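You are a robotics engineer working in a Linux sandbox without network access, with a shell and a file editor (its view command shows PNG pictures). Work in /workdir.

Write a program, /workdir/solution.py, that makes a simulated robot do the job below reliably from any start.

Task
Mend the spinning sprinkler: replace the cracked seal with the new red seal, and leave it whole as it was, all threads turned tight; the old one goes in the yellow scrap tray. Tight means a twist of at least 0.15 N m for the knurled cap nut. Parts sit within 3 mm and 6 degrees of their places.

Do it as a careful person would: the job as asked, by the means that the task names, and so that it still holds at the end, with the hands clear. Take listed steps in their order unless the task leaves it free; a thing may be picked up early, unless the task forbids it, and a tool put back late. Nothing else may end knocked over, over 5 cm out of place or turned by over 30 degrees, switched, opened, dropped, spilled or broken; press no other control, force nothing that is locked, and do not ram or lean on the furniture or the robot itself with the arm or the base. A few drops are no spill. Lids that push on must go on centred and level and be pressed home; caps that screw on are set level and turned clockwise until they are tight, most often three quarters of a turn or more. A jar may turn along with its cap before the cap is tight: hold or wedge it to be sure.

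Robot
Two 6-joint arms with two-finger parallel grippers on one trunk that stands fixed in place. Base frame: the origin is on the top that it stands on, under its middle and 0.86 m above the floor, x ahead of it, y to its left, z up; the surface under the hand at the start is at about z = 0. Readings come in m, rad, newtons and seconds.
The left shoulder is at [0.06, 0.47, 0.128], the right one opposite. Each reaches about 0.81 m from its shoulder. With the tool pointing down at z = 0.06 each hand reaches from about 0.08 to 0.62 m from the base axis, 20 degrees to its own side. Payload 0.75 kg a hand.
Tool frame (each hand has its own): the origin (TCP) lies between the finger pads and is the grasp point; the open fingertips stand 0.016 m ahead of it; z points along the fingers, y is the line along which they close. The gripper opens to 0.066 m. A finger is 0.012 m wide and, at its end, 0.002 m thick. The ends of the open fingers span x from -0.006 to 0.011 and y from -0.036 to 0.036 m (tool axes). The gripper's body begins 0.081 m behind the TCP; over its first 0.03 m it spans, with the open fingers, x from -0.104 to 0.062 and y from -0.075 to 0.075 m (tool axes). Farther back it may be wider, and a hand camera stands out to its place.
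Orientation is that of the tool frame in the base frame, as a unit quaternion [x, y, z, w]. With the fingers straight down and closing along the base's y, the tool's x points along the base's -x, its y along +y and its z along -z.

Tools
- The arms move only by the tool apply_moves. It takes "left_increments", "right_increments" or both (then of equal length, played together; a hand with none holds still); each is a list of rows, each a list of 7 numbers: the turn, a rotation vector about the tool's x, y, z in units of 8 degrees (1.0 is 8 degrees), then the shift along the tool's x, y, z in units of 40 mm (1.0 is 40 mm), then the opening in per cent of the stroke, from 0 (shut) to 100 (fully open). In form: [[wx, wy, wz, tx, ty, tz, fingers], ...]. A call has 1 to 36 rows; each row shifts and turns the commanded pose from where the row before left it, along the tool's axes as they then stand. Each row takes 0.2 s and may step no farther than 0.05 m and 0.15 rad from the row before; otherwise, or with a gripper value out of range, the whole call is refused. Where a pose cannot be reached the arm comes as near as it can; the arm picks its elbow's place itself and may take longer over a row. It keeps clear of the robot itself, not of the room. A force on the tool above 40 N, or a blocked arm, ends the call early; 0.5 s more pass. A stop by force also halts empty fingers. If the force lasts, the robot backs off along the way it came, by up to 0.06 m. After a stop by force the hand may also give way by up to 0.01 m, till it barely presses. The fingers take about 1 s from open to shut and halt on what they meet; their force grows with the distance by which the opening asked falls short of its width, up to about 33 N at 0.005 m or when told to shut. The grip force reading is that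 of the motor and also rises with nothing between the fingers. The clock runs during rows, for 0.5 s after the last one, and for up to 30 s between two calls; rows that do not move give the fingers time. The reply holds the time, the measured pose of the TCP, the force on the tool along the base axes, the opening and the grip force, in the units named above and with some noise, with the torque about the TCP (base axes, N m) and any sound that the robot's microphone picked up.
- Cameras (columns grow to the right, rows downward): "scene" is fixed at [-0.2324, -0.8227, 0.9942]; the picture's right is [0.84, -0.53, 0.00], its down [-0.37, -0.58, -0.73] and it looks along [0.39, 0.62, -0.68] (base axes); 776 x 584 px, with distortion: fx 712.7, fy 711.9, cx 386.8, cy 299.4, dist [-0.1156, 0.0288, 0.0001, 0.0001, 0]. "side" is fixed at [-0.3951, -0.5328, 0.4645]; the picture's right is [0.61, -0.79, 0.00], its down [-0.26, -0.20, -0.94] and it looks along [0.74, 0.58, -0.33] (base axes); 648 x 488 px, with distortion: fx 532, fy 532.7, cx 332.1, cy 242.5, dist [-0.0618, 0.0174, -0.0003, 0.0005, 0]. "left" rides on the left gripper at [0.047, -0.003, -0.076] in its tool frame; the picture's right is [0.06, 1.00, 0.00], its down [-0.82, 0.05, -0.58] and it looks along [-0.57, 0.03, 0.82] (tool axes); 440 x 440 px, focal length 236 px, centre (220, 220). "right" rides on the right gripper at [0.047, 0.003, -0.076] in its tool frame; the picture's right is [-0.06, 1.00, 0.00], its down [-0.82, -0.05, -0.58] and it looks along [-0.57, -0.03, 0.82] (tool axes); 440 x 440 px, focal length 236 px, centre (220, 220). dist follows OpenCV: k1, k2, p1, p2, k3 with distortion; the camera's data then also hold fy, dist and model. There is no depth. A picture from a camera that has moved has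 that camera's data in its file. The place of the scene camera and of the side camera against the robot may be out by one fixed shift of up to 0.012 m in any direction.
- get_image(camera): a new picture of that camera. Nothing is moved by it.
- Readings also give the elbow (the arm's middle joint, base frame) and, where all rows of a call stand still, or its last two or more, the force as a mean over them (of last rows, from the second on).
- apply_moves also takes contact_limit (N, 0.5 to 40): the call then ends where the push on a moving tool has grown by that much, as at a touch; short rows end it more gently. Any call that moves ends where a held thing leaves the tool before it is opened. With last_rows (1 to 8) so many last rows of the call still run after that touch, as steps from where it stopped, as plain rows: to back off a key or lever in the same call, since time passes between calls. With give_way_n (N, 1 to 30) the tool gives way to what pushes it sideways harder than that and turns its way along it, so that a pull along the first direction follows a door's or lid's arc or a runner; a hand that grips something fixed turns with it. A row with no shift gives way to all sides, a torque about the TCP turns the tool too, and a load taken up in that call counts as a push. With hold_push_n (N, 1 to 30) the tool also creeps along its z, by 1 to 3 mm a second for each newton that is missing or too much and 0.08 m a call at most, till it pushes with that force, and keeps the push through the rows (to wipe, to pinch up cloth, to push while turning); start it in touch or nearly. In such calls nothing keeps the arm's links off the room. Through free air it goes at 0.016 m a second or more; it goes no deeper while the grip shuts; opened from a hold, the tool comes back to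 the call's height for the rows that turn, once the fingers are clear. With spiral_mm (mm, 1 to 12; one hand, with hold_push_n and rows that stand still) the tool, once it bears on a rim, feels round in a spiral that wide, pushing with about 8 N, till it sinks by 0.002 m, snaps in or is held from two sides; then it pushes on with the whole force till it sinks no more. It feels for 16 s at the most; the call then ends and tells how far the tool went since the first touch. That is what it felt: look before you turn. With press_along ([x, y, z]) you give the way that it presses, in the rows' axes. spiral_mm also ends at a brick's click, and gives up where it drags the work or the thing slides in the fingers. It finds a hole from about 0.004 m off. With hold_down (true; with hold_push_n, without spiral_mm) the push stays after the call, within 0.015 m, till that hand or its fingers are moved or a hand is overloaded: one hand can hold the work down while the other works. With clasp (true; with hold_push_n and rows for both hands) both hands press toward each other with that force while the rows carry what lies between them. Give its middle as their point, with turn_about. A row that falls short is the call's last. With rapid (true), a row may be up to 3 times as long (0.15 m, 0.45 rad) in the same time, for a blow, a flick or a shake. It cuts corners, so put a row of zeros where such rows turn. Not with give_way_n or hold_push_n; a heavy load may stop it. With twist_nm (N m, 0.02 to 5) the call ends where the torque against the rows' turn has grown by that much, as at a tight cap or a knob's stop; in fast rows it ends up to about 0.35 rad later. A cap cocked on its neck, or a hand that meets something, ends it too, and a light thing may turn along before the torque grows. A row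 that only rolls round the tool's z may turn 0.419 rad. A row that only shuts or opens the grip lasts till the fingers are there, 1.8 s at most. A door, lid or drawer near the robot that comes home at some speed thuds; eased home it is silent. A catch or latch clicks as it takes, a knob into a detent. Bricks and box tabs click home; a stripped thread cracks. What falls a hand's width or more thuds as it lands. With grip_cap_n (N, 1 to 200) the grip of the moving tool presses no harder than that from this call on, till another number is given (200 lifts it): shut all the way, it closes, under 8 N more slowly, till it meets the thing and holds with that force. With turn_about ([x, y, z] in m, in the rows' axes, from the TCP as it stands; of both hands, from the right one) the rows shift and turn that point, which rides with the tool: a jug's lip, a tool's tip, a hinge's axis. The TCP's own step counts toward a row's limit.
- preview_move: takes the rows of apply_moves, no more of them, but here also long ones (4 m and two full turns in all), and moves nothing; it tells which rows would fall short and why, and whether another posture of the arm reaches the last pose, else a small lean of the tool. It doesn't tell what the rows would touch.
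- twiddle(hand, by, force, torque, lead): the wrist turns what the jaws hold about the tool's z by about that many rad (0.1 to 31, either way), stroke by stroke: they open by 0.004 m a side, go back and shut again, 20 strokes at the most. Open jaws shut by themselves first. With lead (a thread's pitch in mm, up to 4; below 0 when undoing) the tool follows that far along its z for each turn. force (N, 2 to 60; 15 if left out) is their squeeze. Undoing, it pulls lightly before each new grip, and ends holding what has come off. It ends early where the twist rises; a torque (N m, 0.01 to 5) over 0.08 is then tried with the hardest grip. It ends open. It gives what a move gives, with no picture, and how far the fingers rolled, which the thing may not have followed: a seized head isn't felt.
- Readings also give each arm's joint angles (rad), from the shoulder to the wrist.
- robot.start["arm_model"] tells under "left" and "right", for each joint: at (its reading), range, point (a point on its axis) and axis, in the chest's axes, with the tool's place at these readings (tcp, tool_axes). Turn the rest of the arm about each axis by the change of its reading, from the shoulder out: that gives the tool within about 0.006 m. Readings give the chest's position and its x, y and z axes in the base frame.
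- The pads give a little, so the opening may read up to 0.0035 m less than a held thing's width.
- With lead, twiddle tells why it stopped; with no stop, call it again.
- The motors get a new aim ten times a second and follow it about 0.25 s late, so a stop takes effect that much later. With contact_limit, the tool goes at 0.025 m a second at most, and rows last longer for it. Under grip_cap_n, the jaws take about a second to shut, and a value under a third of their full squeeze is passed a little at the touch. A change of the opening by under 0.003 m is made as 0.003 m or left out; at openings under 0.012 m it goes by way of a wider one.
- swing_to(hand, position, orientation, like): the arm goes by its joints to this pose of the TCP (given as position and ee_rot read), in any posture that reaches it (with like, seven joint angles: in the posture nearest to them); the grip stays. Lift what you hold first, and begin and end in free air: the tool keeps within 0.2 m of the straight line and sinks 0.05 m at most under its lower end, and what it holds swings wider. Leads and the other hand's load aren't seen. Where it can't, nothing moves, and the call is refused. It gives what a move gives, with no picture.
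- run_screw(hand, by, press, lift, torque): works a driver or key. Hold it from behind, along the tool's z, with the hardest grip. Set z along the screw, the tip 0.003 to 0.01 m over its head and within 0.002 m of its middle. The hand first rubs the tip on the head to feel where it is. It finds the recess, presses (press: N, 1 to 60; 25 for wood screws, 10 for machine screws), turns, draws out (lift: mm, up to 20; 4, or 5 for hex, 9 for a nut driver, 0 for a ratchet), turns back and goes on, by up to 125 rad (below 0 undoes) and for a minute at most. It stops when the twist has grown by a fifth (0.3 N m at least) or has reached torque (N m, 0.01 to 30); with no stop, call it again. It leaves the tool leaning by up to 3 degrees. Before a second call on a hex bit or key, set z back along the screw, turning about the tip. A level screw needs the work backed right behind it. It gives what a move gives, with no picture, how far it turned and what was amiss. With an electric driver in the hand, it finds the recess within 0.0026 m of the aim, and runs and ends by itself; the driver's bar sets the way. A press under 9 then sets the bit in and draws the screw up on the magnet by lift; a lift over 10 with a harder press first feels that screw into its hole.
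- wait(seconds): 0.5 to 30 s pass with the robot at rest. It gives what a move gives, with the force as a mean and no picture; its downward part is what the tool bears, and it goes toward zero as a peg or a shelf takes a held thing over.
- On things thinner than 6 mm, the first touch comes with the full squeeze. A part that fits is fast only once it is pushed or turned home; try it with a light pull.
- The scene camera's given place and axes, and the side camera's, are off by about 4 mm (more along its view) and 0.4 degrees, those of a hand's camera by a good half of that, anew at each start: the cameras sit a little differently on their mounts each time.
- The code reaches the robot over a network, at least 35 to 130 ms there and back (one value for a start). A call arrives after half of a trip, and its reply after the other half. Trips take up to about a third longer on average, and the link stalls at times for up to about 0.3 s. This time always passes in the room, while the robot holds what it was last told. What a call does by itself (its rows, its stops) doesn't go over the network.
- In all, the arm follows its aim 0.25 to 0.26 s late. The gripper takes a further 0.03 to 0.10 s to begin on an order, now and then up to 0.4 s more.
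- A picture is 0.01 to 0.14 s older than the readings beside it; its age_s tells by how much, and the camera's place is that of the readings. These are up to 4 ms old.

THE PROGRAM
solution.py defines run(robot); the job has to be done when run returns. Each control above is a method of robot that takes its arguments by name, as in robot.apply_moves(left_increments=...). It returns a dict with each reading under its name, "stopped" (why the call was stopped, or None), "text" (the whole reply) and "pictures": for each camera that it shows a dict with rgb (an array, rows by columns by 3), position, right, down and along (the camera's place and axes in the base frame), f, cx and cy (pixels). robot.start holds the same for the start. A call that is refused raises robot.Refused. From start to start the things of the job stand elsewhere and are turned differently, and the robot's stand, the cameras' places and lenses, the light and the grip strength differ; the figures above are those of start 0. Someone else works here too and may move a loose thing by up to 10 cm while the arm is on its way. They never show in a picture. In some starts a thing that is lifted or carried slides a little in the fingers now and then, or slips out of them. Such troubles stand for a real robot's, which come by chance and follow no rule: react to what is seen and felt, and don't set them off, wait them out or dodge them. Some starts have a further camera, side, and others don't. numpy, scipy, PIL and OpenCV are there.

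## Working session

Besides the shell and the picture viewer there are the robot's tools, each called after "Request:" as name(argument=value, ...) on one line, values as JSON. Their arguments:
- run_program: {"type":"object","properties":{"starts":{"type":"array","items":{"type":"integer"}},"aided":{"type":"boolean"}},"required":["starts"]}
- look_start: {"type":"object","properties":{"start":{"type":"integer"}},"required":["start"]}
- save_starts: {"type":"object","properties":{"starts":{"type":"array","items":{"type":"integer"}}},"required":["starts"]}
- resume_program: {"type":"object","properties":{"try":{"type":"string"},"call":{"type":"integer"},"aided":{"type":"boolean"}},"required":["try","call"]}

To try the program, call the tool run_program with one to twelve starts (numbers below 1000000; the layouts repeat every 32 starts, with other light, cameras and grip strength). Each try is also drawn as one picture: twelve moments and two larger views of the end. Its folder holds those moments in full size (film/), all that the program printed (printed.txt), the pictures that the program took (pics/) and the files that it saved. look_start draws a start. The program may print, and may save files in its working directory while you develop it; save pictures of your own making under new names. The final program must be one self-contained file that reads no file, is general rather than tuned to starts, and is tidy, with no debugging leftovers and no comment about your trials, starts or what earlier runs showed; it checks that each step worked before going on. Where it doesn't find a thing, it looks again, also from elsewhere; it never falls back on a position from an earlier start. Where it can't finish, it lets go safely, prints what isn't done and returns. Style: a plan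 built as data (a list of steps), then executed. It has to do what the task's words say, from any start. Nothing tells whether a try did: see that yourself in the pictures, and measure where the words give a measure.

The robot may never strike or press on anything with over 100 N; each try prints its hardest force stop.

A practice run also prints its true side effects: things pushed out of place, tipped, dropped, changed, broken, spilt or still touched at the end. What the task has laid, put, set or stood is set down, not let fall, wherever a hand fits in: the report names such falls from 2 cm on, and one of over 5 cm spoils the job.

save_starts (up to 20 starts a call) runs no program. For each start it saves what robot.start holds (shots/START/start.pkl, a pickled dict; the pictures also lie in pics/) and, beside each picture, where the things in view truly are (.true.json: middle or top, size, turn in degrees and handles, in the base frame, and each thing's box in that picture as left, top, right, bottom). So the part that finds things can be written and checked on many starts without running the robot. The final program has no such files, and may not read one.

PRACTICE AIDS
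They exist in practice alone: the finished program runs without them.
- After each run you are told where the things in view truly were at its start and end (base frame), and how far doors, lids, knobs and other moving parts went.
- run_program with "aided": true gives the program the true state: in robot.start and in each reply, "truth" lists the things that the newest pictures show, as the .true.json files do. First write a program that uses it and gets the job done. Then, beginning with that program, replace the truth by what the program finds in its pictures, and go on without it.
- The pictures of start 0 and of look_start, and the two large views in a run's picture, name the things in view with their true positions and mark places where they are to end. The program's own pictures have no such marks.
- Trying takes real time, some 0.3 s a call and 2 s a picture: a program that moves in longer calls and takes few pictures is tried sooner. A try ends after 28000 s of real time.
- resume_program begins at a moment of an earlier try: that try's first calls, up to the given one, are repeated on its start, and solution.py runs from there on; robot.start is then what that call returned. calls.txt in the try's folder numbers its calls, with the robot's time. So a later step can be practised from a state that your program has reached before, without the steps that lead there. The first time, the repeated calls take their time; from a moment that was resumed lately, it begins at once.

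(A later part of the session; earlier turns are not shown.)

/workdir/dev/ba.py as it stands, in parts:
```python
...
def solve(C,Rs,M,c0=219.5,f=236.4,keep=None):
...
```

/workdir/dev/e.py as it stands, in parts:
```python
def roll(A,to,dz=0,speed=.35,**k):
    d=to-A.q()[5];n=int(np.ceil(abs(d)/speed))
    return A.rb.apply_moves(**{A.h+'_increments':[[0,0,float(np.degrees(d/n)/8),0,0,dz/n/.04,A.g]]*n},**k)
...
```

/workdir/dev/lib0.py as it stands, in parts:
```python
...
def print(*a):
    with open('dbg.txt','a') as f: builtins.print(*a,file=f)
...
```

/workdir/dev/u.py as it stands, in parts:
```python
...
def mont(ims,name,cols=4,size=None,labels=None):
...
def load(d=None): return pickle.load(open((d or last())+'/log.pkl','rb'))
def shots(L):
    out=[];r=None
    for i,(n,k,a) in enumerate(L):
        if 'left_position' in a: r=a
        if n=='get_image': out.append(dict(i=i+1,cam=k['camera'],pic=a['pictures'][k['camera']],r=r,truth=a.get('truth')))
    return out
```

View /workdir/v.png

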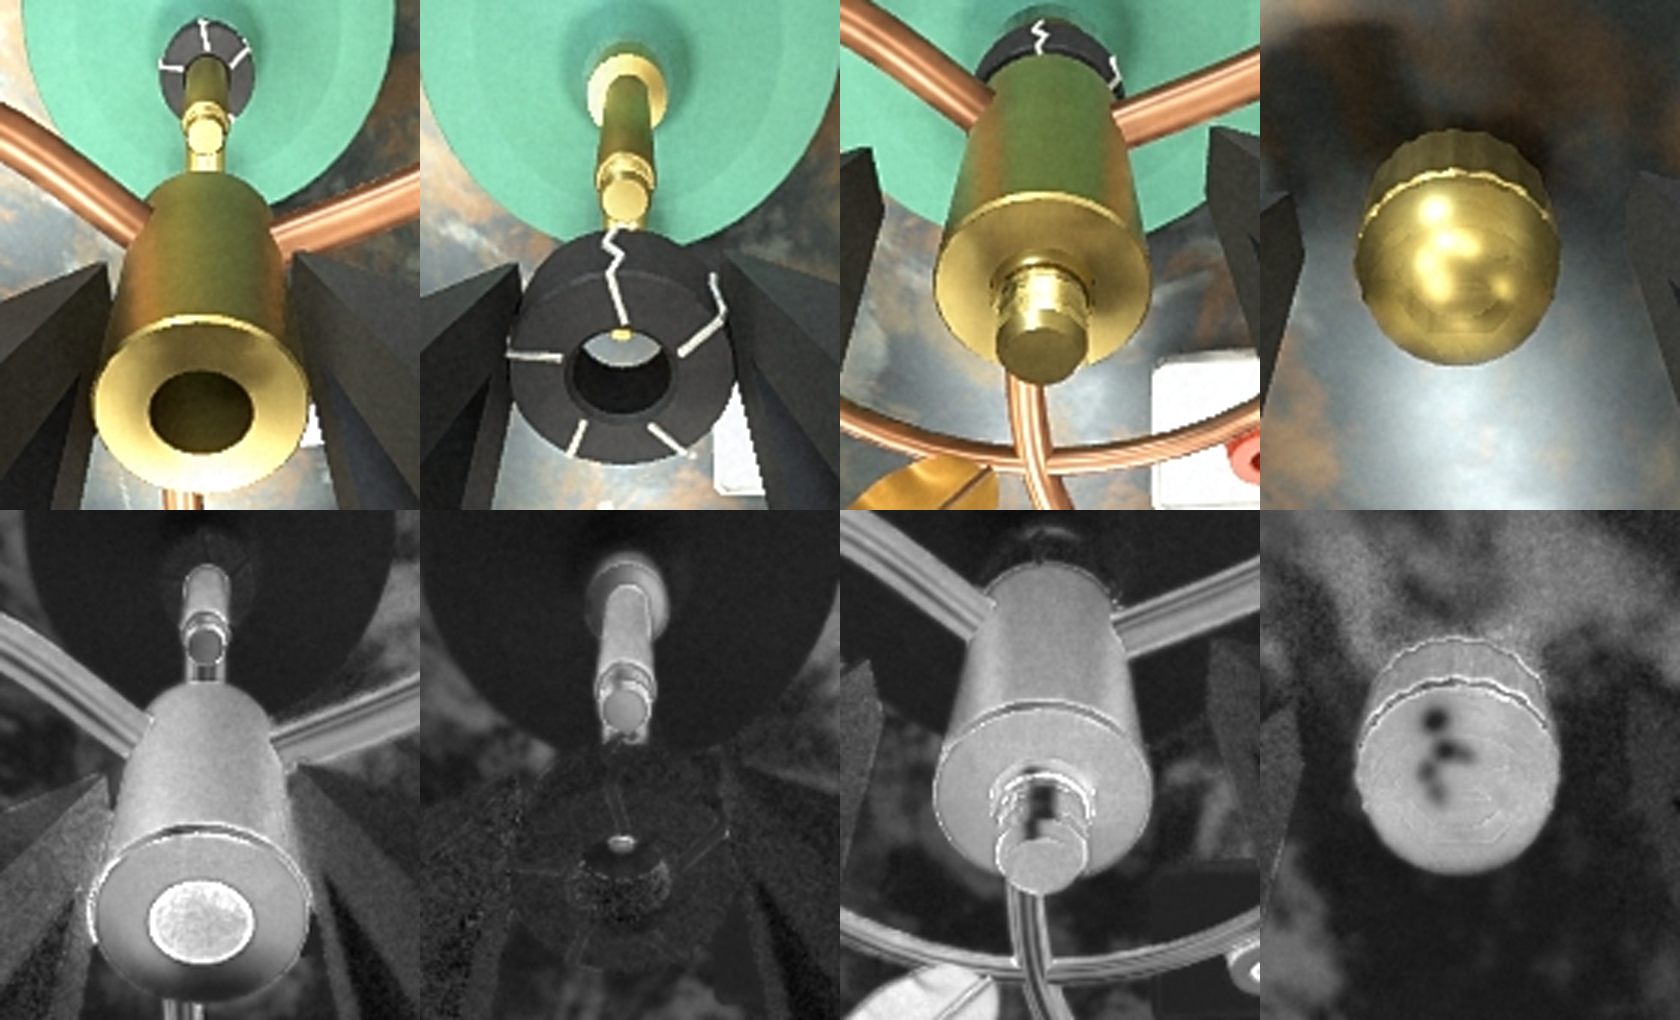

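```bash
mkdir -p /workdir/src && cd /workdir && cat > src/a_base.py <<'E'
"""Mend the spinning sprinkler: swap its cracked seal for the red one.

The arms' readings are too rough for the spindle's fit, so every part is
measured with a hand camera, by fitting its outline, just before it is touched
and again while it is held.  PLAN, at the end, lists the steps.
Lengths are in metres and angles in radians unless they are marked otherwise.
"""
from collections import namedtuple

import cv2
import numpy as np
from scipy.spatial.transform import Rotation

MM = 0.001
DEG = np.pi / 180
UP = np.array([0.0, 0.0, 1.0])


# ------------------------------------------------------------------ geometry

def turn(vector):
    return Rotation.from_rotvec(vector).as_matrix()


def turn_vector(matrix):
    return Rotation.from_matrix(matrix).as_rotvec()


def axes_matrix(*axes):
    u, _, v = np.linalg.svd(np.column_stack(axes))
    return u @ v


def length(v):
    return np.linalg.norm(v, axis=-1)


def unit(v):
    return v / np.maximum(length(v), 1e-12)[..., None]


def wrap(angle, period=2 * np.pi):
    return (angle + period / 2) % period - period / 2


def bearing(v):
    return np.arctan2(v[1], v[0])


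def level(angle):
    """The level unit vectors with these bearings."""
    return np.stack([np.cos(angle), np.sin(angle), np.zeros_like(angle)], -1)


def at_height(point, z):
    return np.array([point[0], point[1], z])


def apart(a, b):
    """Distance as seen from above."""
    return length(np.asarray(a)[..., :2] - np.asarray(b)[..., :2])


def angle_between(a, b):
    return np.arctan2(length(np.cross(a, b)), a @ b)


def swing(a, b):
    """The shortest rotation that takes direction a to direction b."""
    return turn(unit(np.cross(a, b)) * angle_between(a, b))


class Pose:
    """A frame with its origin p and its axes as the columns of R."""

    def __init__(self, p, R=None):
        self.p = np.array(p, float)
        self.R = np.eye(3) if R is None else R

    def __matmul__(self, other):
        return Pose(self.apply(other.p), self.R @ other.R)

    def apply(self, points):
        return points @ self.R.T + self.p

    def inverse(self):
        return Pose(-self.p @ self.R, self.R.T)

    def nudged(self, step):
        """Shifted by step[:3] and turned by step[3:], in its own axes."""
        return self @ Pose(step[:3], turn(step[3:]))

    def shifted(self, offset):
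        return Pose(self.p + offset, self.R)

    def step_to(self, other):
        return np.r_[(other.p - self.p) @ self.R, turn_vector(self.R.T @ other.R)]

    @property
    def axis(self):
        return self.R[:, 2]

    @property
    def tilt(self):
        return angle_between(self.axis, UP)


E
cat > src/b_vision.py <<'E'
# -------------------------------------------------------------------- vision

# A tint weighs a pixel's shares of red, green and blue, and its brightness.
GREEN = (-1, 1, 0, 0)
RED = (0.5, -0.5, 0, 0)
YELLOW = (0.25, 0.75, -1, 0)
COPPER = (1, -0.5, -0.5, 0)
DARK = (0, 0, 0, -0.03)
PLAIN = (0, 0, 0, 0)

Fit = namedtuple("Fit", "pose cov support seen")


def camera_pose(picture):
    return Pose(picture["position"],
                axes_matrix(picture["right"], picture["down"], picture["along"]))


def sample(image, pixels, outside=0):
    """Image values at an (n, m, 2) array of pixel positions."""
    return cv2.remap(image, pixels.astype(np.float32), None, cv2.INTER_LINEAR,
                     borderValue=outside)


def paint(mask, corners, margin=2):
    polygon = [np.rint(corners).astype(np.int32)]
    cv2.fillPoly(mask, polygon, 1)
    cv2.polylines(mask, polygon, True, 1, 2 * margin)


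class View:
    """A picture, the camera that took it, and a mask of what is in the way."""

    def __init__(self, picture, pose=None):
        self.pose = pose or camera_pose(picture)
        self.focal = np.array([picture["f"], picture.get("fy", picture["f"])])
        self.centre = np.array([picture["cx"], picture["cy"]]) - 0.5
        self.bend = picture.get("dist", (0, 0))[:2]
        rgb = cv2.GaussianBlur(np.asarray(picture["rgb"], np.float32), (0, 0), 0.7)
        self.root = np.sqrt(rgb)
        self.shares = np.dstack([rgb / (rgb.sum(2, keepdims=True) + 20), self.root.mean(2)])
        self.hidden = np.ones(rgb.shape[:2], np.uint8)
        self.hidden[3:-3, 3:-3] = 0

    def project(self, points):
        local = (points - self.pose.p) @ self.pose.R
        flat = local[..., :2] / np.maximum(local[..., 2:], 0.005)
        r2 = np.minimum((flat ** 2).sum(-1, keepdims=True), 1)
        return flat * (1 + self.bend[0] * r2 + self.bend[1] * r2 ** 2) * self.focal + self.centre

    def tinted(self, tint):
        return self.shares @ np.float32(tint)

    def edge_strength(self, pixels, normals, tints, width=1.0):
        """How sharply each tint ends along each normal, at (n, m, 2) pixels."""
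        inner, outer = pixels - width * normals[:, None], pixels + width * normals[:, None]
        change = sample(self.shares, inner) - sample(self.shares, outer)
        contrast = length(sample(self.root, inner) - sample(self.root, outer))
        return np.maximum(contrast / 3 + (change * tints[:, None]).sum(2) / 0.06, 0)


class Solid:
    """A convex piece of a thing, given by points on its surface."""

    def __init__(self, tint, points, weight=1.0, opaque=True):
        self.tint, self.points, self.weight, self.opaque = tint, points, weight, opaque

    def corners(self, view, pose):
        pixels = view.project(pose.apply(self.points))
        order = cv2.convexHull(pixels.astype(np.float32), returnPoints=False).ravel()
        order = np.r_[order, order[0]]
        return self.points[order], pixels[order]

    def outline(self, view, pose):
        """Points round the outline, and the direction in which it runs there."""
        points, pixels = self.corners(view, pose)
        way = np.r_[0, np.cumsum(length(np.diff(pixels, axis=0)))]
        stops = np.linspace(0, way[-1], int(np.clip(way[-1] / 3, 20, 80)), endpoint=False)
        before, here, after = (
            np.column_stack([np.interp((stops + shift) % way[-1], way, c) for c in points.T])
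            for shift in (-1.5, 0, 1.5))
        return here, unit(after - before)

    def cover(self, mask, view, pose):
        if self.opaque:
            paint(mask, self.corners(view, pose)[1])


class Hoop:
    """A ring of thin tube round a thing's axis (mm)."""

    def __init__(self, tint, height, radius, tube, weight=1.0):
        self.tint, self.tube, self.weight = tint, tube * MM, weight
        spokes = level(np.linspace(0, 2 * np.pi, 60, endpoint=False))
        self.points = (spokes * radius + UP * height) * MM
        self.along = np.cross(UP, spokes)

    def outline(self, view, pose):
        sight = self.points - pose.inverse().apply(view.pose.p)
        side = unit(np.cross(self.along, sight)) * self.tube
        return (np.vstack([self.points + side, self.points - side]),
                np.vstack([self.along, -self.along]))

    def cover(self, mask, view, pose):
        one, other = np.split(view.project(pose.apply(self.outline(view, pose)[0])), 2)
        paint(mask, np.vstack([one, one[:1], other, other[:1]]))


def lathe(tint, *profile, **options):
    """A round Solid from (height, radius) pairs in mm."""
    spokes = level(np.linspace(0, 2 * np.pi, 72, endpoint=False))
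    return Solid(tint, np.vstack([spokes * r + UP * z for z, r in profile]) * MM, **options)


class Edges:
    """The visible outline of a shape, whose pieces are listed nearest first."""

    def __init__(self, view, shape, pose):
        mask = view.hidden.copy()
        rows, total = [], 0
        for index, piece in enumerate(shape):
            points, along = piece.outline(view, pose)
            free = sample(mask, view.project(pose.apply(points))[None], 1)[0] == 0
            extras = np.tile([*piece.tint, piece.weight, index], (len(points), 1))
            rows.append(np.hstack([points, along, extras])[free])
            total += len(points)
            piece.cover(mask, view, pose)
        rows = np.vstack(rows)
        self.view, self.seen = view, len(rows) / total
        self.points, self.tints = rows[:, :3], rows[:, 6:10]
        self.weights, self.piece = rows[:, 10], rows[:, 11]
        self.pixels = view.project(pose.apply(self.points))
        ahead = view.project(pose.apply(self.points + rows[:, 3:6] * 1e-4))
        self.normals = unit(ahead - self.pixels)[:, ::-1] * (1, -1)
        self.motion = np.stack([view.project(pose.nudged(step).apply(self.points)) - self.pixels
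                                for step in np.eye(6) * 1e-5], 1) / 1e-5

    def votes(self, steps, width):
        """How well the picture agrees with the outline after each small step."""
        pixels = self.pixels[:, None] + steps @ self.motion
        strength = self.view.edge_strength(pixels, self.normals, self.tints, width)
        return (strength / (strength + 1.5)).mean(0)

    def offsets(self, reach):
        """How far out each point's edge is seen (pixels), and how clearly (0 to 1)."""
        way = np.arange(-reach - 0.5, reach + 0.6, 0.5)
        pixels = self.pixels[:, None] + way[:, None] * self.normals[:, None]
        strength = self.view.edge_strength(pixels, self.normals, self.tints)
        before, here, after = strength[:, :-2], strength[:, 1:-1], strength[:, 2:]
        clear = here ** 2 / (here ** 2 + 1) * (here >= before) * (here >= after)
        best = (clear * np.exp(-0.5 * (way[1:-1] / reach) ** 2)).argmax(1)
        a, b, c, clear = (x[np.arange(len(best)), best] for x in (before, here, after, clear))
        fine = np.clip(0.25 * (a - c) / np.minimum(a - 2 * b + c, -1e-6), -0.25, 0.25)
        return way[best + 1] + fine, clear


def leeway(shift, tilt=0.0, spin=0.0):
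    """Covariance of a pose from its likely errors in mm and degrees."""
    sizes = np.r_[np.ones(3) * shift * MM, np.ones(2) * tilt * DEG, spin * DEG]
    return np.diag(np.maximum(sizes, 1e-6) ** 2)


def seek(view, shape, pose, cov):
    """The pose within the leeway whose outline the picture supports best."""
    random = np.random.default_rng(0)
    steps = np.zeros((1, 6))
    edges = Edges(view, shape, pose)
    if len(edges.points) < 8:
        return pose
    for count, scale, width in ((2000, 1.0, 2.5), (800, 0.25, 1.5), (400, 0.08, 1.0)):
        noise = random.standard_normal((count, 6)) @ np.linalg.cholesky(cov).T
        steps = np.vstack([steps, steps[np.arange(count) % len(steps)] + scale * noise])
        unlikely = (steps @ np.linalg.inv(cov) * steps).sum(1)
        steps = steps[np.argsort(0.003 * unlikely - edges.votes(steps, width))[:12]]
    return pose.nudged(steps[0])


def fit(view, shape, expected, cov, start=None):
    """Lay a shape's outline on the picture's edges, within the leeway cov."""
    pose, prior = start or expected, np.linalg.inv(cov)
    for reach in (5, 3, 2, 2):
        edges = Edges(view, shape, pose)
        if len(edges.points) < 8:
            return Fit(expected, cov, 0.0, 0.0)
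        offsets, clear = edges.offsets(reach)
        slope = (edges.motion * edges.normals[:, None]).sum(2)
        step = np.zeros(6)
        for scale in np.array([0.8, 0.5, 0.3, 0.25, 0.25]) * reach:
            weights = edges.weights * clear / (1 + ((offsets - slope @ step) / scale) ** 2) ** 2
            information = prior + slope.T @ (slope * weights[:, None])
            step = np.linalg.solve(information,
                                   slope.T @ (weights * offsets) + prior @ pose.step_to(expected))
        pose = pose.nudged(step)
    agrees = (np.abs(offsets - slope @ step) < 0.9) & (clear > 0.25)
    return Fit(pose, np.linalg.inv(information), agrees.mean(), edges.seen)


def floor_grid(centre, span, cell):
    """Points on a level square round a centre."""
    way = np.arange(-span, span + cell / 2, cell)
    x, y = np.meshgrid(way, way, indexing="ij")
    return centre + np.dstack([x, y, 0 * x])


# A patch is how a thing looks from far above: a disc or ring (mm) of some tint.
Patch = namedtuple("Patch", "tint faint full height inner outer")


def spot(view, patch, centre, span, count=3):
    """The likeliest places of a patch round a centre, as (score, place) pairs."""
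    height, inner, outer = np.array(patch[3:]) * MM
    cell = np.clip((outer - inner) / 8, 1.5 * MM, 4 * MM)
    fringe = np.clip((outer - inner) / 2, 5 * MM, 15 * MM)
    grid = floor_grid(centre + UP * height, span + outer, cell)
    pixels = view.project(grid)
    free = 1 - sample(view.hidden, pixels, 1).astype(np.float32)
    tinted = (sample(view.tinted(patch.tint), pixels) - patch.faint) / (patch.full - patch.faint)
    tinted = np.clip(tinted, 0, 1) * free
    radius = length(floor_grid(np.zeros(3), np.ceil((outer + fringe) / cell) * cell, cell))
    body = (radius >= inner) & (radius <= outer)
    around = (radius >= inner - fringe) & (radius <= outer + fringe) & ~body

    def mean_over(area):
        kernel = np.float32(area / area.sum())
        seen = cv2.filter2D(free, -1, kernel, borderType=cv2.BORDER_CONSTANT)
        return cv2.filter2D(tinted, -1, kernel, borderType=cv2.BORDER_CONSTANT) / (0.3 + 0.7 * seen)

    score = (mean_over(body) - mean_over(around)) * (apart(grid, centre) <= span)
    found = []
    for _ in range(count):
        best = np.unravel_index(score.argmax(), score.shape)
        if score[best] > 0.15:
            found.append((score[best], grid[best] - UP * height))
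        score[apart(grid, grid[best]) < outer] = 0
    return found


E
cat > dev/cal.py <<'E'
import sys;sys.path.insert(0,'/workdir/dev')
from u import *
exec(open('/workdir/src/a_base.py').read()+open('/workdir/src/b_vision.py').read())
np.set_printoptions(suppress=True,linewidth=170,precision=2)
MR=axes_matrix([-.0599,.9982,0],[-.8165,-.049,-.5752],[-.5742,-.0345,.818])
def hview(pic,width,E=turn(np.radians([-2.35,1,0])),dl=np.array([.29,1.1,.56])*MM):
    nom=Pose([.047,.0028,-.0755],MR);tool=camera_pose(pic)@nom.inverse();tool=Pose(tool.p,E@tool.R)
    v=View(pic,tool@nom.shifted(dl));v.rgb=pic['rgb'];v.tool=tool
    F=np.array([[13.76,16.95,-14.18],[7.38,1.13,19.1],[-1.86,.17,16.57],[-20.86,5.27,-38.05]])*MM
    for sg in (1,-1):
        q=v.project(tool.apply((F+[0,width/2,0])*[1,sg,1]));e=220+sg*300
        paint(v.hidden,np.vstack([q,[q[3,0],440],[e,440],[e,q[0,1]]]),3)
    return v
def overlay(v,shape,pose,half=None,size=480,centre=None):
    e=Edges(v,shape,pose);o,c=e.offsets(2)
    mid=(e.pixels.max(0)+e.pixels.min(0))/2 if centre is None else v.project(pose.apply(np.array(centre)));half=half or np.ptp(e.pixels,axis=0).max()/2+8;k=size/2/half
    im=cv2.warpAffine(v.rgb,np.array([[k,0,size/2-k*mid[0]],[0,k,size/2-k*mid[1]]]),(size,size),flags=cv2.INTER_CUBIC)
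    for p,n,oo,cc in zip(e.pixels,e.normals,o,c):
        a=(p-mid)*k+size/2;b=a+n*4
        cv2.line(im,tuple(np.rint(a).astype(int)),tuple(np.rint(b).astype(int)),(0,0,255) if abs(oo)<.9 and cc>.25 else (255,0,255),1)
    return im
def run3(): return [hview(l['im']['pictures']['right'],l['r']['right_width']) for l in pickle.load(open('/workdir/runs/003_start0/log.pkl','rb'))]
def views(run): return {s['i']:hview(s['pic'],s['r']['right_width']) for s in shots(load('/workdir/runs/'+run)) if s['cam']=='right' and s['r']}
E
cat > /tmp/a.py <<'E'
exec(open('/workdir/dev/cal.py').read())
V=views('007_start0');V3=run3()
print(V[20].focal,V[20].centre)
FOOT=lathe(GREEN,(0,71.5),(8,71.5))
STEM=[lathe(YELLOW,(133,5),(144,5),(146,4)),lathe(YELLOW,(84,5.5),(133,5.5))]
NUT=lathe(YELLOW,(136,13.5),(151,13.5),(155,11.5),(159,8),(161.3,4))
RING=Hoop(COPPER,113,62,2.5)
o=[]
for v,sh in ((V[48],STEM),(V[54],STEM),(V[58],STEM),(V[72],STEM),(V3[0],[NUT,RING]),(V3[4],[NUT,RING]),(V3[15],[NUT,RING]),(V[15],[RING])):
    import time;t=time.time()
    c=spot(v,Patch(GREEN,.05,.1,5,0,72),np.array([.2,0,0]),.15)
    f=fit(v,[FOOT],Pose(c[0][1]),leeway(10))
    p=seek(v,sh+[FOOT],f.pose,leeway(0,3))
    g=fit(v,sh+[FOOT],f.pose,leeway(10,3),p)
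    print(c[0][0],f.pose.p*1e3,f.support,g.pose.p*1e3,g.pose.axis/DEG,g.support,np.sqrt(np.diag(g.cov))[3:5]/DEG,time.time()-t)
    o.append(overlay(v,sh+[FOOT],g.pose))
mont(o,'v.png',4)
E
python3 /tmp/a.py
```

```text
[236.4 236.4] [219.5 219.5]
0.7590794 [214.68 -42.76   4.01] 0.975 [214.74 -42.79   4.07] [ 0.4  -0.19 57.29] 0.9130434782608695 [0.19 0.15] 0.08553361892700195
0.706472 [215.37 -42.48   2.88] 0.9420289855072463 [215.4  -42.63   2.87] [ 0.02 -0.83 57.29] 0.7639751552795031 [0.14 0.09] 0.1043863296508789
0.6606174 [215.72 -42.6    2.68] 0.9107142857142857 [215.85 -42.43   3.07] [ 0.58  0.38 57.29] 0.45604395604395603 [0.18 0.09] 0.09055113792419434
0.7848304 [214.79 -42.72   3.47] 0.95 [214.86 -42.75   3.56] [ 0.44 -0.14 57.29] 0.860655737704918 [0.21 0.14] 0.06621599197387695
0.62463677 [214.1  -42.47   4.27] 0.75 [213.83 -42.43   4.19] [-0.55  0.16 57.29] 0.7511737089201878 [0.16 0.22] 0.11607503890991211
0.5699041 [215.06 -42.36   3.03] 0.775 [215.21 -42.34   3.58] [ 0.17  0.17 57.3 ] 0.5148936170212766 [0.1  0.11] 0.11724424362182617
0.6270272 [215.31 -42.78   3.7 ] 0.6875 [215.34 -44.6   -0.91] [ 0.89 -0.23 57.29] 0.5734597156398105 [0.3  0.19] 0.10393476486206055
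0.6141302 [214.74 -42.81   3.31] 0.8875 [214.84 -42.88   3.18] [ 0.31 -0.74 57.29] 0.5308641975308642 [0.12 0.14] 0.09362936019897461
```

View /workdir/v.png

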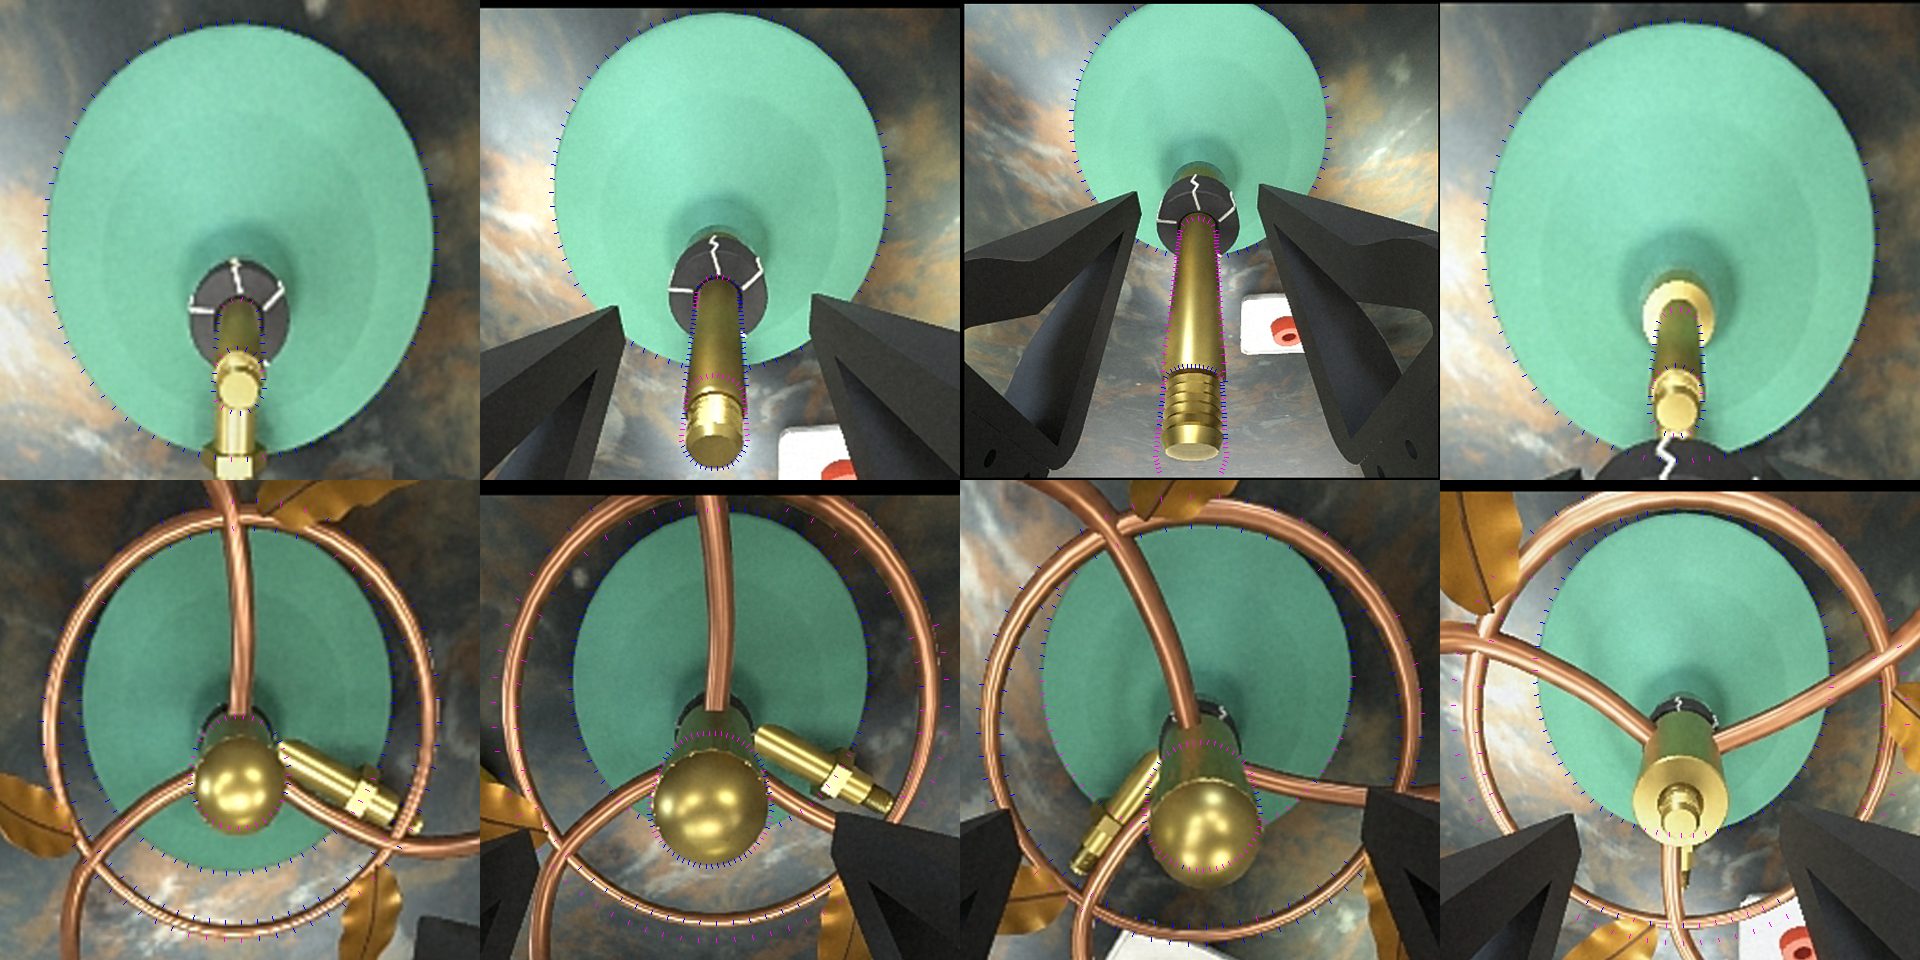

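```bash
cd /workdir && cat >> dev/cal.py <<'E'
def sdist(v,piece,pose,X):
    if isinstance(piece,Hoop):
        P=[v.project(pose.apply(p)) for p in np.split(piece.outline(v,pose)[0],2)]
        A=np.vstack(P);B=np.vstack([np.roll(P[0],-1,0)-np.roll(P[0],1,0),np.roll(P[1],1,0)-np.roll(P[1],-1,0)])
        j=length(X[:,None]-A).argmin(1);return ((X-A[j])*unit(B[j])[:,::-1]*(1,-1)).sum(1)
    q=piece.corners(v,pose)[1];n=unit(np.diff(q,axis=0))[:,::-1]*(1,-1)
    return (X@n.T-(q[:-1]*n).sum(1)).max(1)
def calibrate(th,sig,make,data,its=8,reaches=(6,5,4,3,2,2,2,2,2,2,2,2),show=True):
    """data: list of [view,kind,expected,cov,pose]"""
    names=[k for k in th if sig.get(k,0)>0];t0=dict(th);th=dict(th);n=len(names)
    for it in range(its):
        S=make(th);D=[make({**th,k:th[k]+.02}) for k in names];B=[]
        for v,kind,ex,cov,pose in data:
            e=Edges(v,S[kind],pose);o,c=e.offsets(reaches[it]);J=np.zeros((len(o),n))
            for i,pc in enumerate(S[kind]):
                m=e.piece==i
                if not m.any(): continue
                d0=sdist(v,pc,pose,e.pixels[m])
                for k in range(n):
                    p2=D[k][kind][i]
                    if not np.array_equal(p2.points,pc.points) or getattr(p2,'tube',0)!=getattr(pc,'tube',0): J[m,k]=(d0-sdist(v,p2,pose,e.pixels[m]))/.02
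            B.append((o,c*e.weights,J,(e.motion*e.normals[:,None]).sum(2),np.linalg.inv(cov),pose.step_to(ex)))
        dt=np.zeros(n);st=[np.zeros(6) for b in B];P0=np.diag([1/sig[k]**2 for k in names])
        for sc in np.array([.8,.5,.3,.25,.25,.25])*reaches[it]:
            H=P0.copy();g=P0@np.array([t0[k]-th[k] for k in names]);K=[]
            for (o,c,J,A,P,x0),s in zip(B,st):
                w=c/(1+((o-J@dt-A@s)/sc)**2)**2;I=np.linalg.inv(P+A.T@(A*w[:,None]));C=A.T@(J*w[:,None]);b=A.T@(w*o)+P@x0
                H+=J.T@(J*w[:,None])-C.T@I@C;g+=J.T@(w*o)-C.T@I@b;K.append((I,C,b))
            dt=np.linalg.solve(H,g);st=[I@(b-C@dt) for I,C,b in K]
        for k,d in zip(names,dt): th[k]+=d
        for d,s in zip(data,st): d[4]=d[4].nudged(s)
    print({k:(round(float(th[k]),2),round(float(s),2)) for k,s in zip(names,np.sqrt(np.diag(np.linalg.inv(H))))})
    return th
E
cat > /tmp/a.py <<'E'
exec(open('/workdir/dev/cal.py').read())
V=views('007_start0');V3=run3()
th=dict(fr=71.5,fz=8,rz=112,rr=60,rt=2.3,sr=5,tr=4.4,tr2=3.5,tz=144,hr=13,hb=.7,br=5.8,nr=13.5,nz=151,dr=12.5,dz=150,dh=12,ntop=162,slr=14,slb=1,sh=134)
sig=dict(fr=1,fz=2,rz=3,rr=3,rt=1,sr=1,tr=1,tr2=1,tz=1,hr=.1,hb=.5,br=1,nr=.3,nz=2,dr=1,dz=2,ntop=.3,slr=.3,slb=.5)
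def make(t):
    g=type('T',(),t)
    FOOT=lathe(GREEN,(0,g.fr),(g.fz,g.fr))
    STEM=lathe(YELLOW,(84,g.sr),(g.sh,g.sr),(g.tz,g.tr),(146,g.tr2))
    TIP=lathe(YELLOW,(137,g.tr),(g.tz,g.tr),(146,g.tr2))
    NUT=lathe(YELLOW,(136,g.nr),(g.nz,g.nr),*[(g.dz+(g.ntop-g.dz)*np.sin(a),g.dr*np.cos(a)) for a in np.radians([15,30,45,60,75])])
    HUB=lathe(YELLOW,(84,g.hr-g.hb),(84+g.hb,g.hr),(136-g.hb,g.hr),(136,g.hr-g.hb))
    BORE=lathe(DARK,(136,g.br))
    RING=Hoop(COPPER,g.rz,g.rr,g.rt)
    OLD=lathe(DARK,(70,g.slr-g.slb),(70+g.slb,g.slr),(84-g.slb,g.slr),(84,g.slr-g.slb))
    ALL=Solid(YELLOW,np.vstack([NUT.points,HUB.points]))
    return dict(whole=[ALL,RING,FOOT],rot=[TIP,HUB,RING,FOOT],old=[STEM,OLD,FOOT],rotor=[BORE,HUB,RING],nut=[NUT],foot=[FOOT])
S=make(th);data=[]
def add(v,kind):
    c=spot(v,Patch(GREEN,.05,.1,5,0,72),np.array([.2,0,0]),.15)
    f=fit(v,S['foot'],Pose(c[0][1]),leeway(10))
    data.append([v,kind,Pose([.215,-.0426,.0033]),leeway(1.,.5),f.pose])
for v in V3: add(v,'whole')
for i in (15,20,22): add(V[i],'rot')
for i in (48,52,54,58,60): add(V[i],'old')
for i in (30,34,38,40,42): 
    p=Pose(V[i].tool.p-UP*.124);data.append([V[i],'rotor',p,leeway(5,.7),seek(V[i],S['rotor'],p,leeway(2))])
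for i in (44,46):
    c=spot(V[i],Patch(COPPER,.06,.14,28,57,63),at_height(V[42].tool.p,0),.1);print(c)
    p=Pose(c[0][1]-UP*.084);data.append([V[i],'rotor',p,leeway(5,.7),seek(V[i],S['rotor'],p,leeway(3))])
for i in (4,6,8,10):
    p=Pose(V[min(i,8)].tool.p-UP*.148);data.append([V[i],'nut',p,leeway(5,1),seek(V[i],S['nut'],p,leeway(3))])
th=calibrate(th,sig,make,data,12)
S=make(th)
for v,k,ex,cov,p in data:
    g=fit(v,S[k],p,leeway(10,3));print(k,(g.pose.p-(v.tool.p if k in('rotor','nut') else 0))*1e3,g.pose.axis[:2]/DEG,round(g.support,2))
mont([overlay(data[i][0],S[data[i][1]],data[i][4]) for i in (4,15,19,24,27,31,-2,-1)],'v.png',4)
E
python3 /tmp/a.py
```

```text
[(np.float32(0.26841366), array([ 0.08, -0.2 ,  0.  ])), (np.float32(0.24141863), array([ 0.04, -0.26,  0.  ])), (np.float32(0.23580882), array([ 0.14, -0.2 ,  0.  ]))]
[(np.float32(0.2586324), array([ 0.14, -0.2 ,  0.  ])), (np.float32(0.25328845), array([ 0.04, -0.26,  0.  ]))]
{'fr': (71.41, 0.16), 'fz': (8.43, 0.51), 'rz': (101.87, 0.21), 'rr': (62.8, 0.11), 'rt': (0.89, 0.01), 'sr': (5.73, 0.04), 'tr': (4.71, 0.09), 'tr2': (3.36, 0.17), 'tz': (143.83, 0.34), 'hr': (12.76, 0.05), 'hb': (0.92, 0.14), 'br': (5.81, 0.04), 'nr': (13.22, 0.06), 'nz': (151.13, 0.42), 'dr': (12.27, 0.2), 'dz': (153.51, 0.67), 'ntop': (162.08, 0.28), 'slr': (14.14, 0.08), 'slb': (0.76, 0.23)}
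whole [214.21 -42.37   4.17] [0.44 0.16] 0.87
whole [216.49 -42.47   4.79] [0.24 0.22] 0.92
whole [214.68 -42.26   3.36] [0.31 0.22] 0.86
whole [215.02 -42.38   3.33] [0.13 0.21] 0.86
whole [215.03 -42.33   3.02] [0.08 0.19] 0.82
whole [215.25 -42.48   2.87] [0.14 0.18] 0.87
whole [215.26 -42.34   2.87] [0.1  0.19] 0.84
whole [214.55 -42.37   2.53] [0.12 0.19] 0.82
whole [215.27 -42.46   2.79] [0.05 0.18] 0.83
whole [214.61 -42.18   3.29] [0.16 0.21] 0.84
whole [215.03 -42.21   2.77] [0.08 0.19] 0.84
whole [215.5  -42.66   3.16] [0.05 0.14] 0.86
whole [215.11 -42.16   3.15] [0.13 0.15] 0.83
whole [214.91 -42.53   3.19] [0.28 0.  ] 0.87
whole [215.16 -42.74   3.02] [ 0.36 -0.08] 0.88
whole [215.51 -42.99   3.19] [0.46 0.04] 0.88
whole [215.18 -42.81   3.32] [ 0.38 -0.03] 0.87
whole [214.93 -42.2    3.15] [0.28 0.31] 0.82
rot [214.79 -42.95   2.76] [ 0.41 -0.19] 0.78
rot [215.46 -43.09   2.23] [ 0.31 -0.18] 0.72
rot [215.45 -43.03   2.17] [ 0.29 -0.18] 0.72
old [214.73 -42.86   4.05] [ 0.43 -0.11] 0.91
old [215.19 -42.96   3.24] [ 0.36 -0.16] 0.93
old [215.41 -42.59   2.53] [ 0.25 -0.34] 0.89
old [215.76 -42.68   2.6 ] [ 0.2  -0.33] 0.75
old [215.76 -42.92   2.14] [ 0.23 -0.26] 0.75
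rotor [   0.67    0.84 -126.3 ] [-0.37 -0.48] 0.69
rotor [   0.46    1.07 -126.34] [-0.27 -0.58] 0.64
rotor [   0.13   -0.01 -126.22] [-0.14 -0.11] 0.69
rotor [   0.05   -0.38 -126.3 ] [-0.08  0.1 ] 0.74
rotor [  -0.12    2.1  -126.62] [ 0.21 -0.54] 0.7
rotor [  -0.89   -0.85 -188.83] [ 0.59 -0.64] 0.88
rotor [  64.81    3.73 -314.25] [0.1  0.16] 0.21
nut [  -0.48   -1.93 -155.22] [-0.09  0.28] 1.0
nut [   0.06   -2.92 -153.94] [-0.43  0.28] 0.94
nut [   0.11   -4.6  -155.64] [-0.09  1.21] 0.95
nut [  -4.65   -6.85 -195.25] [-1.27 -0.03] 0.93
```

View /workdir/v.png

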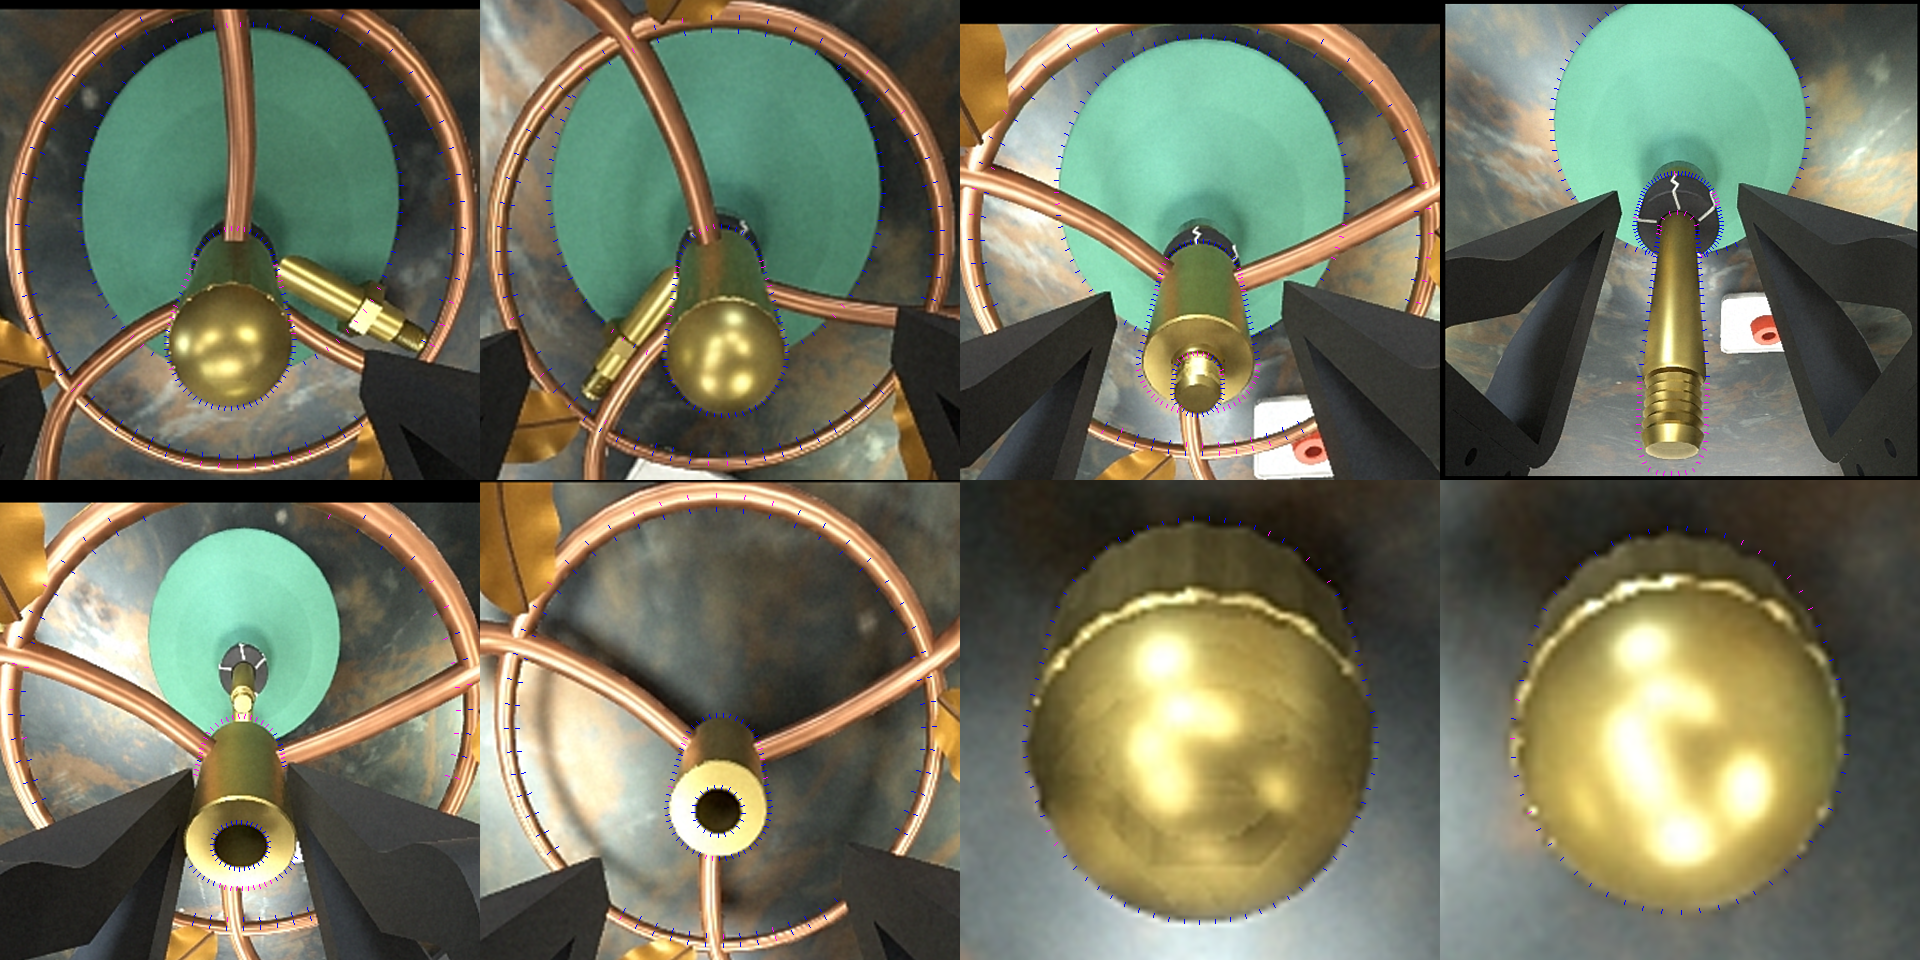

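```bash
cd /workdir && sed -i 's/th=dict(fr=71.5,fz=8,rz=112,rr=60,rt=2.3,sr=5,tr=4.4,tr2=3.5,tz=144/th=dict(fr=71.9,fz=8,rz=102.5,rr=64.7,rt=2.5,sr=5.7,tr=4.9,tr2=3.9,tz=143/; s/Pose(\[.215,-.0426,.0033\]),leeway(1.,.5)/Pose([.215,-.0426,.0018],turn([0,.004,0])),leeway(1.5,.5)/; s/Patch(COPPER,.06,.14,28,57,63)/Patch(COPPER,.06,.18,18,62,67)/; s/STEM=lathe(YELLOW,(84,g.sr),(g.sh,g.sr),(g.tz,g.tr),(146,g.tr2))/STEM=lathe(YELLOW,(84,g.sr),(g.sh,g.sr))/; s/old=\[STEM/old=[TIP,STEM/; s/sh=134/sh=136/; s/sig=dict(/sig=dict(sh=1,/; s/make,data,12)/make,data,12,[4,4,3,3,3,3,2,2,2,2,2,2])/; s/for v,k,ex,cov,p in data:/for v,k,ex,cov,p in data[13:]:/; s/f.pose\])/Pose(f.pose.p,turn([0,.004,0]))])/; s/in (4,15,19,24,27,31,-2,-1)/in (19,23,24,27)/' /tmp/a.py && python3 /tmp/a.py
```

```text
[(np.float32(0.27260715), array([ 0.08, -0.2 ,  0.  ])), (np.float32(0.23254055), array([ 0.15, -0.2 ,  0.  ])), (np.float32(0.21867052), array([ 0.03, -0.26,  0.  ]))]
[(np.float32(0.19978806), array([ 0.03, -0.26,  0.  ])), (np.float32(0.19966546), array([ 0.14, -0.2 ,  0.  ])), (np.float32(0.16382658), array([ 0.08, -0.2 ,  0.  ]))]
{'fr': (71.66, 0.17), 'fz': (9.13, 0.51), 'rz': (102.89, 0.2), 'rr': (65.08, 0.13), 'rt': (2.78, 0.02), 'sr': (5.84, 0.04), 'tr': (4.79, 0.04), 'tr2': (3.93, 0.09), 'tz': (144.16, 0.22), 'hr': (12.8, 0.05), 'hb': (0.86, 0.14), 'br': (5.87, 0.04), 'nr': (13.33, 0.06), 'nz': (151.63, 0.41), 'dr': (12.41, 0.21), 'dz': (154.0, 0.67), 'ntop': (162.08, 0.28), 'slr': (14.28, 0.08), 'slb': (0.62, 0.22), 'sh': (135.35, 0.33)}
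whole [215.06 -42.5    1.68] [0.35 0.06] 0.87
whole [215.18 -42.73   1.61] [0.38 0.  ] 0.89
whole [215.46 -42.88   1.9 ] [0.43 0.13] 0.86
whole [215.2  -42.72   1.93] [0.37 0.01] 0.88
whole [215.07 -42.27   1.5 ] [0.37 0.23] 0.84
rot [214.89 -42.78   1.47] [ 0.4  -0.16] 0.82
rot [215.57 -42.91   1.04] [ 0.35 -0.1 ] 0.77
rot [215.54 -42.84   1.  ] [ 0.35 -0.11] 0.75
old [214.79 -42.7    2.43] [ 0.5  -0.03] 0.9
old [215.26 -42.79   1.74] [ 0.44 -0.03] 0.91
old [215.49 -42.41   1.24] [ 0.34 -0.16] 0.89
old [215.83 -42.43   1.68] [ 0.32 -0.13] 0.72
old [215.86 -42.74   0.81] [0.36 0.04] 0.82
rotor [  -0.01    1.   -126.94] [ 0.01 -0.36] 0.74
rotor [  -0.27    1.3  -126.97] [ 0.13 -0.5 ] 0.62
rotor [  -0.35    0.31 -126.87] [ 0.15 -0.06] 0.73
rotor [  -0.39    0.05 -126.88] [0.18 0.09] 0.77
rotor [  -0.84    2.31 -127.26] [ 0.6  -0.45] 0.79
rotor [  -1.03   -1.03 -190.07] [ 0.75 -0.38] 0.87
rotor [ -44.3   -58.8  -320.73] [0.28 1.34] 0.26
nut [  -0.24   -1.33 -156.19] [-0.1   0.19] 0.96
nut [   0.06   -2.37 -154.93] [-0.34  0.22] 0.92
nut [  -0.29   -3.95 -156.57] [0.11 1.1 ] 0.96
nut [  -4.59   -6.59 -196.94] [-1.23  0.03] 0.95
```

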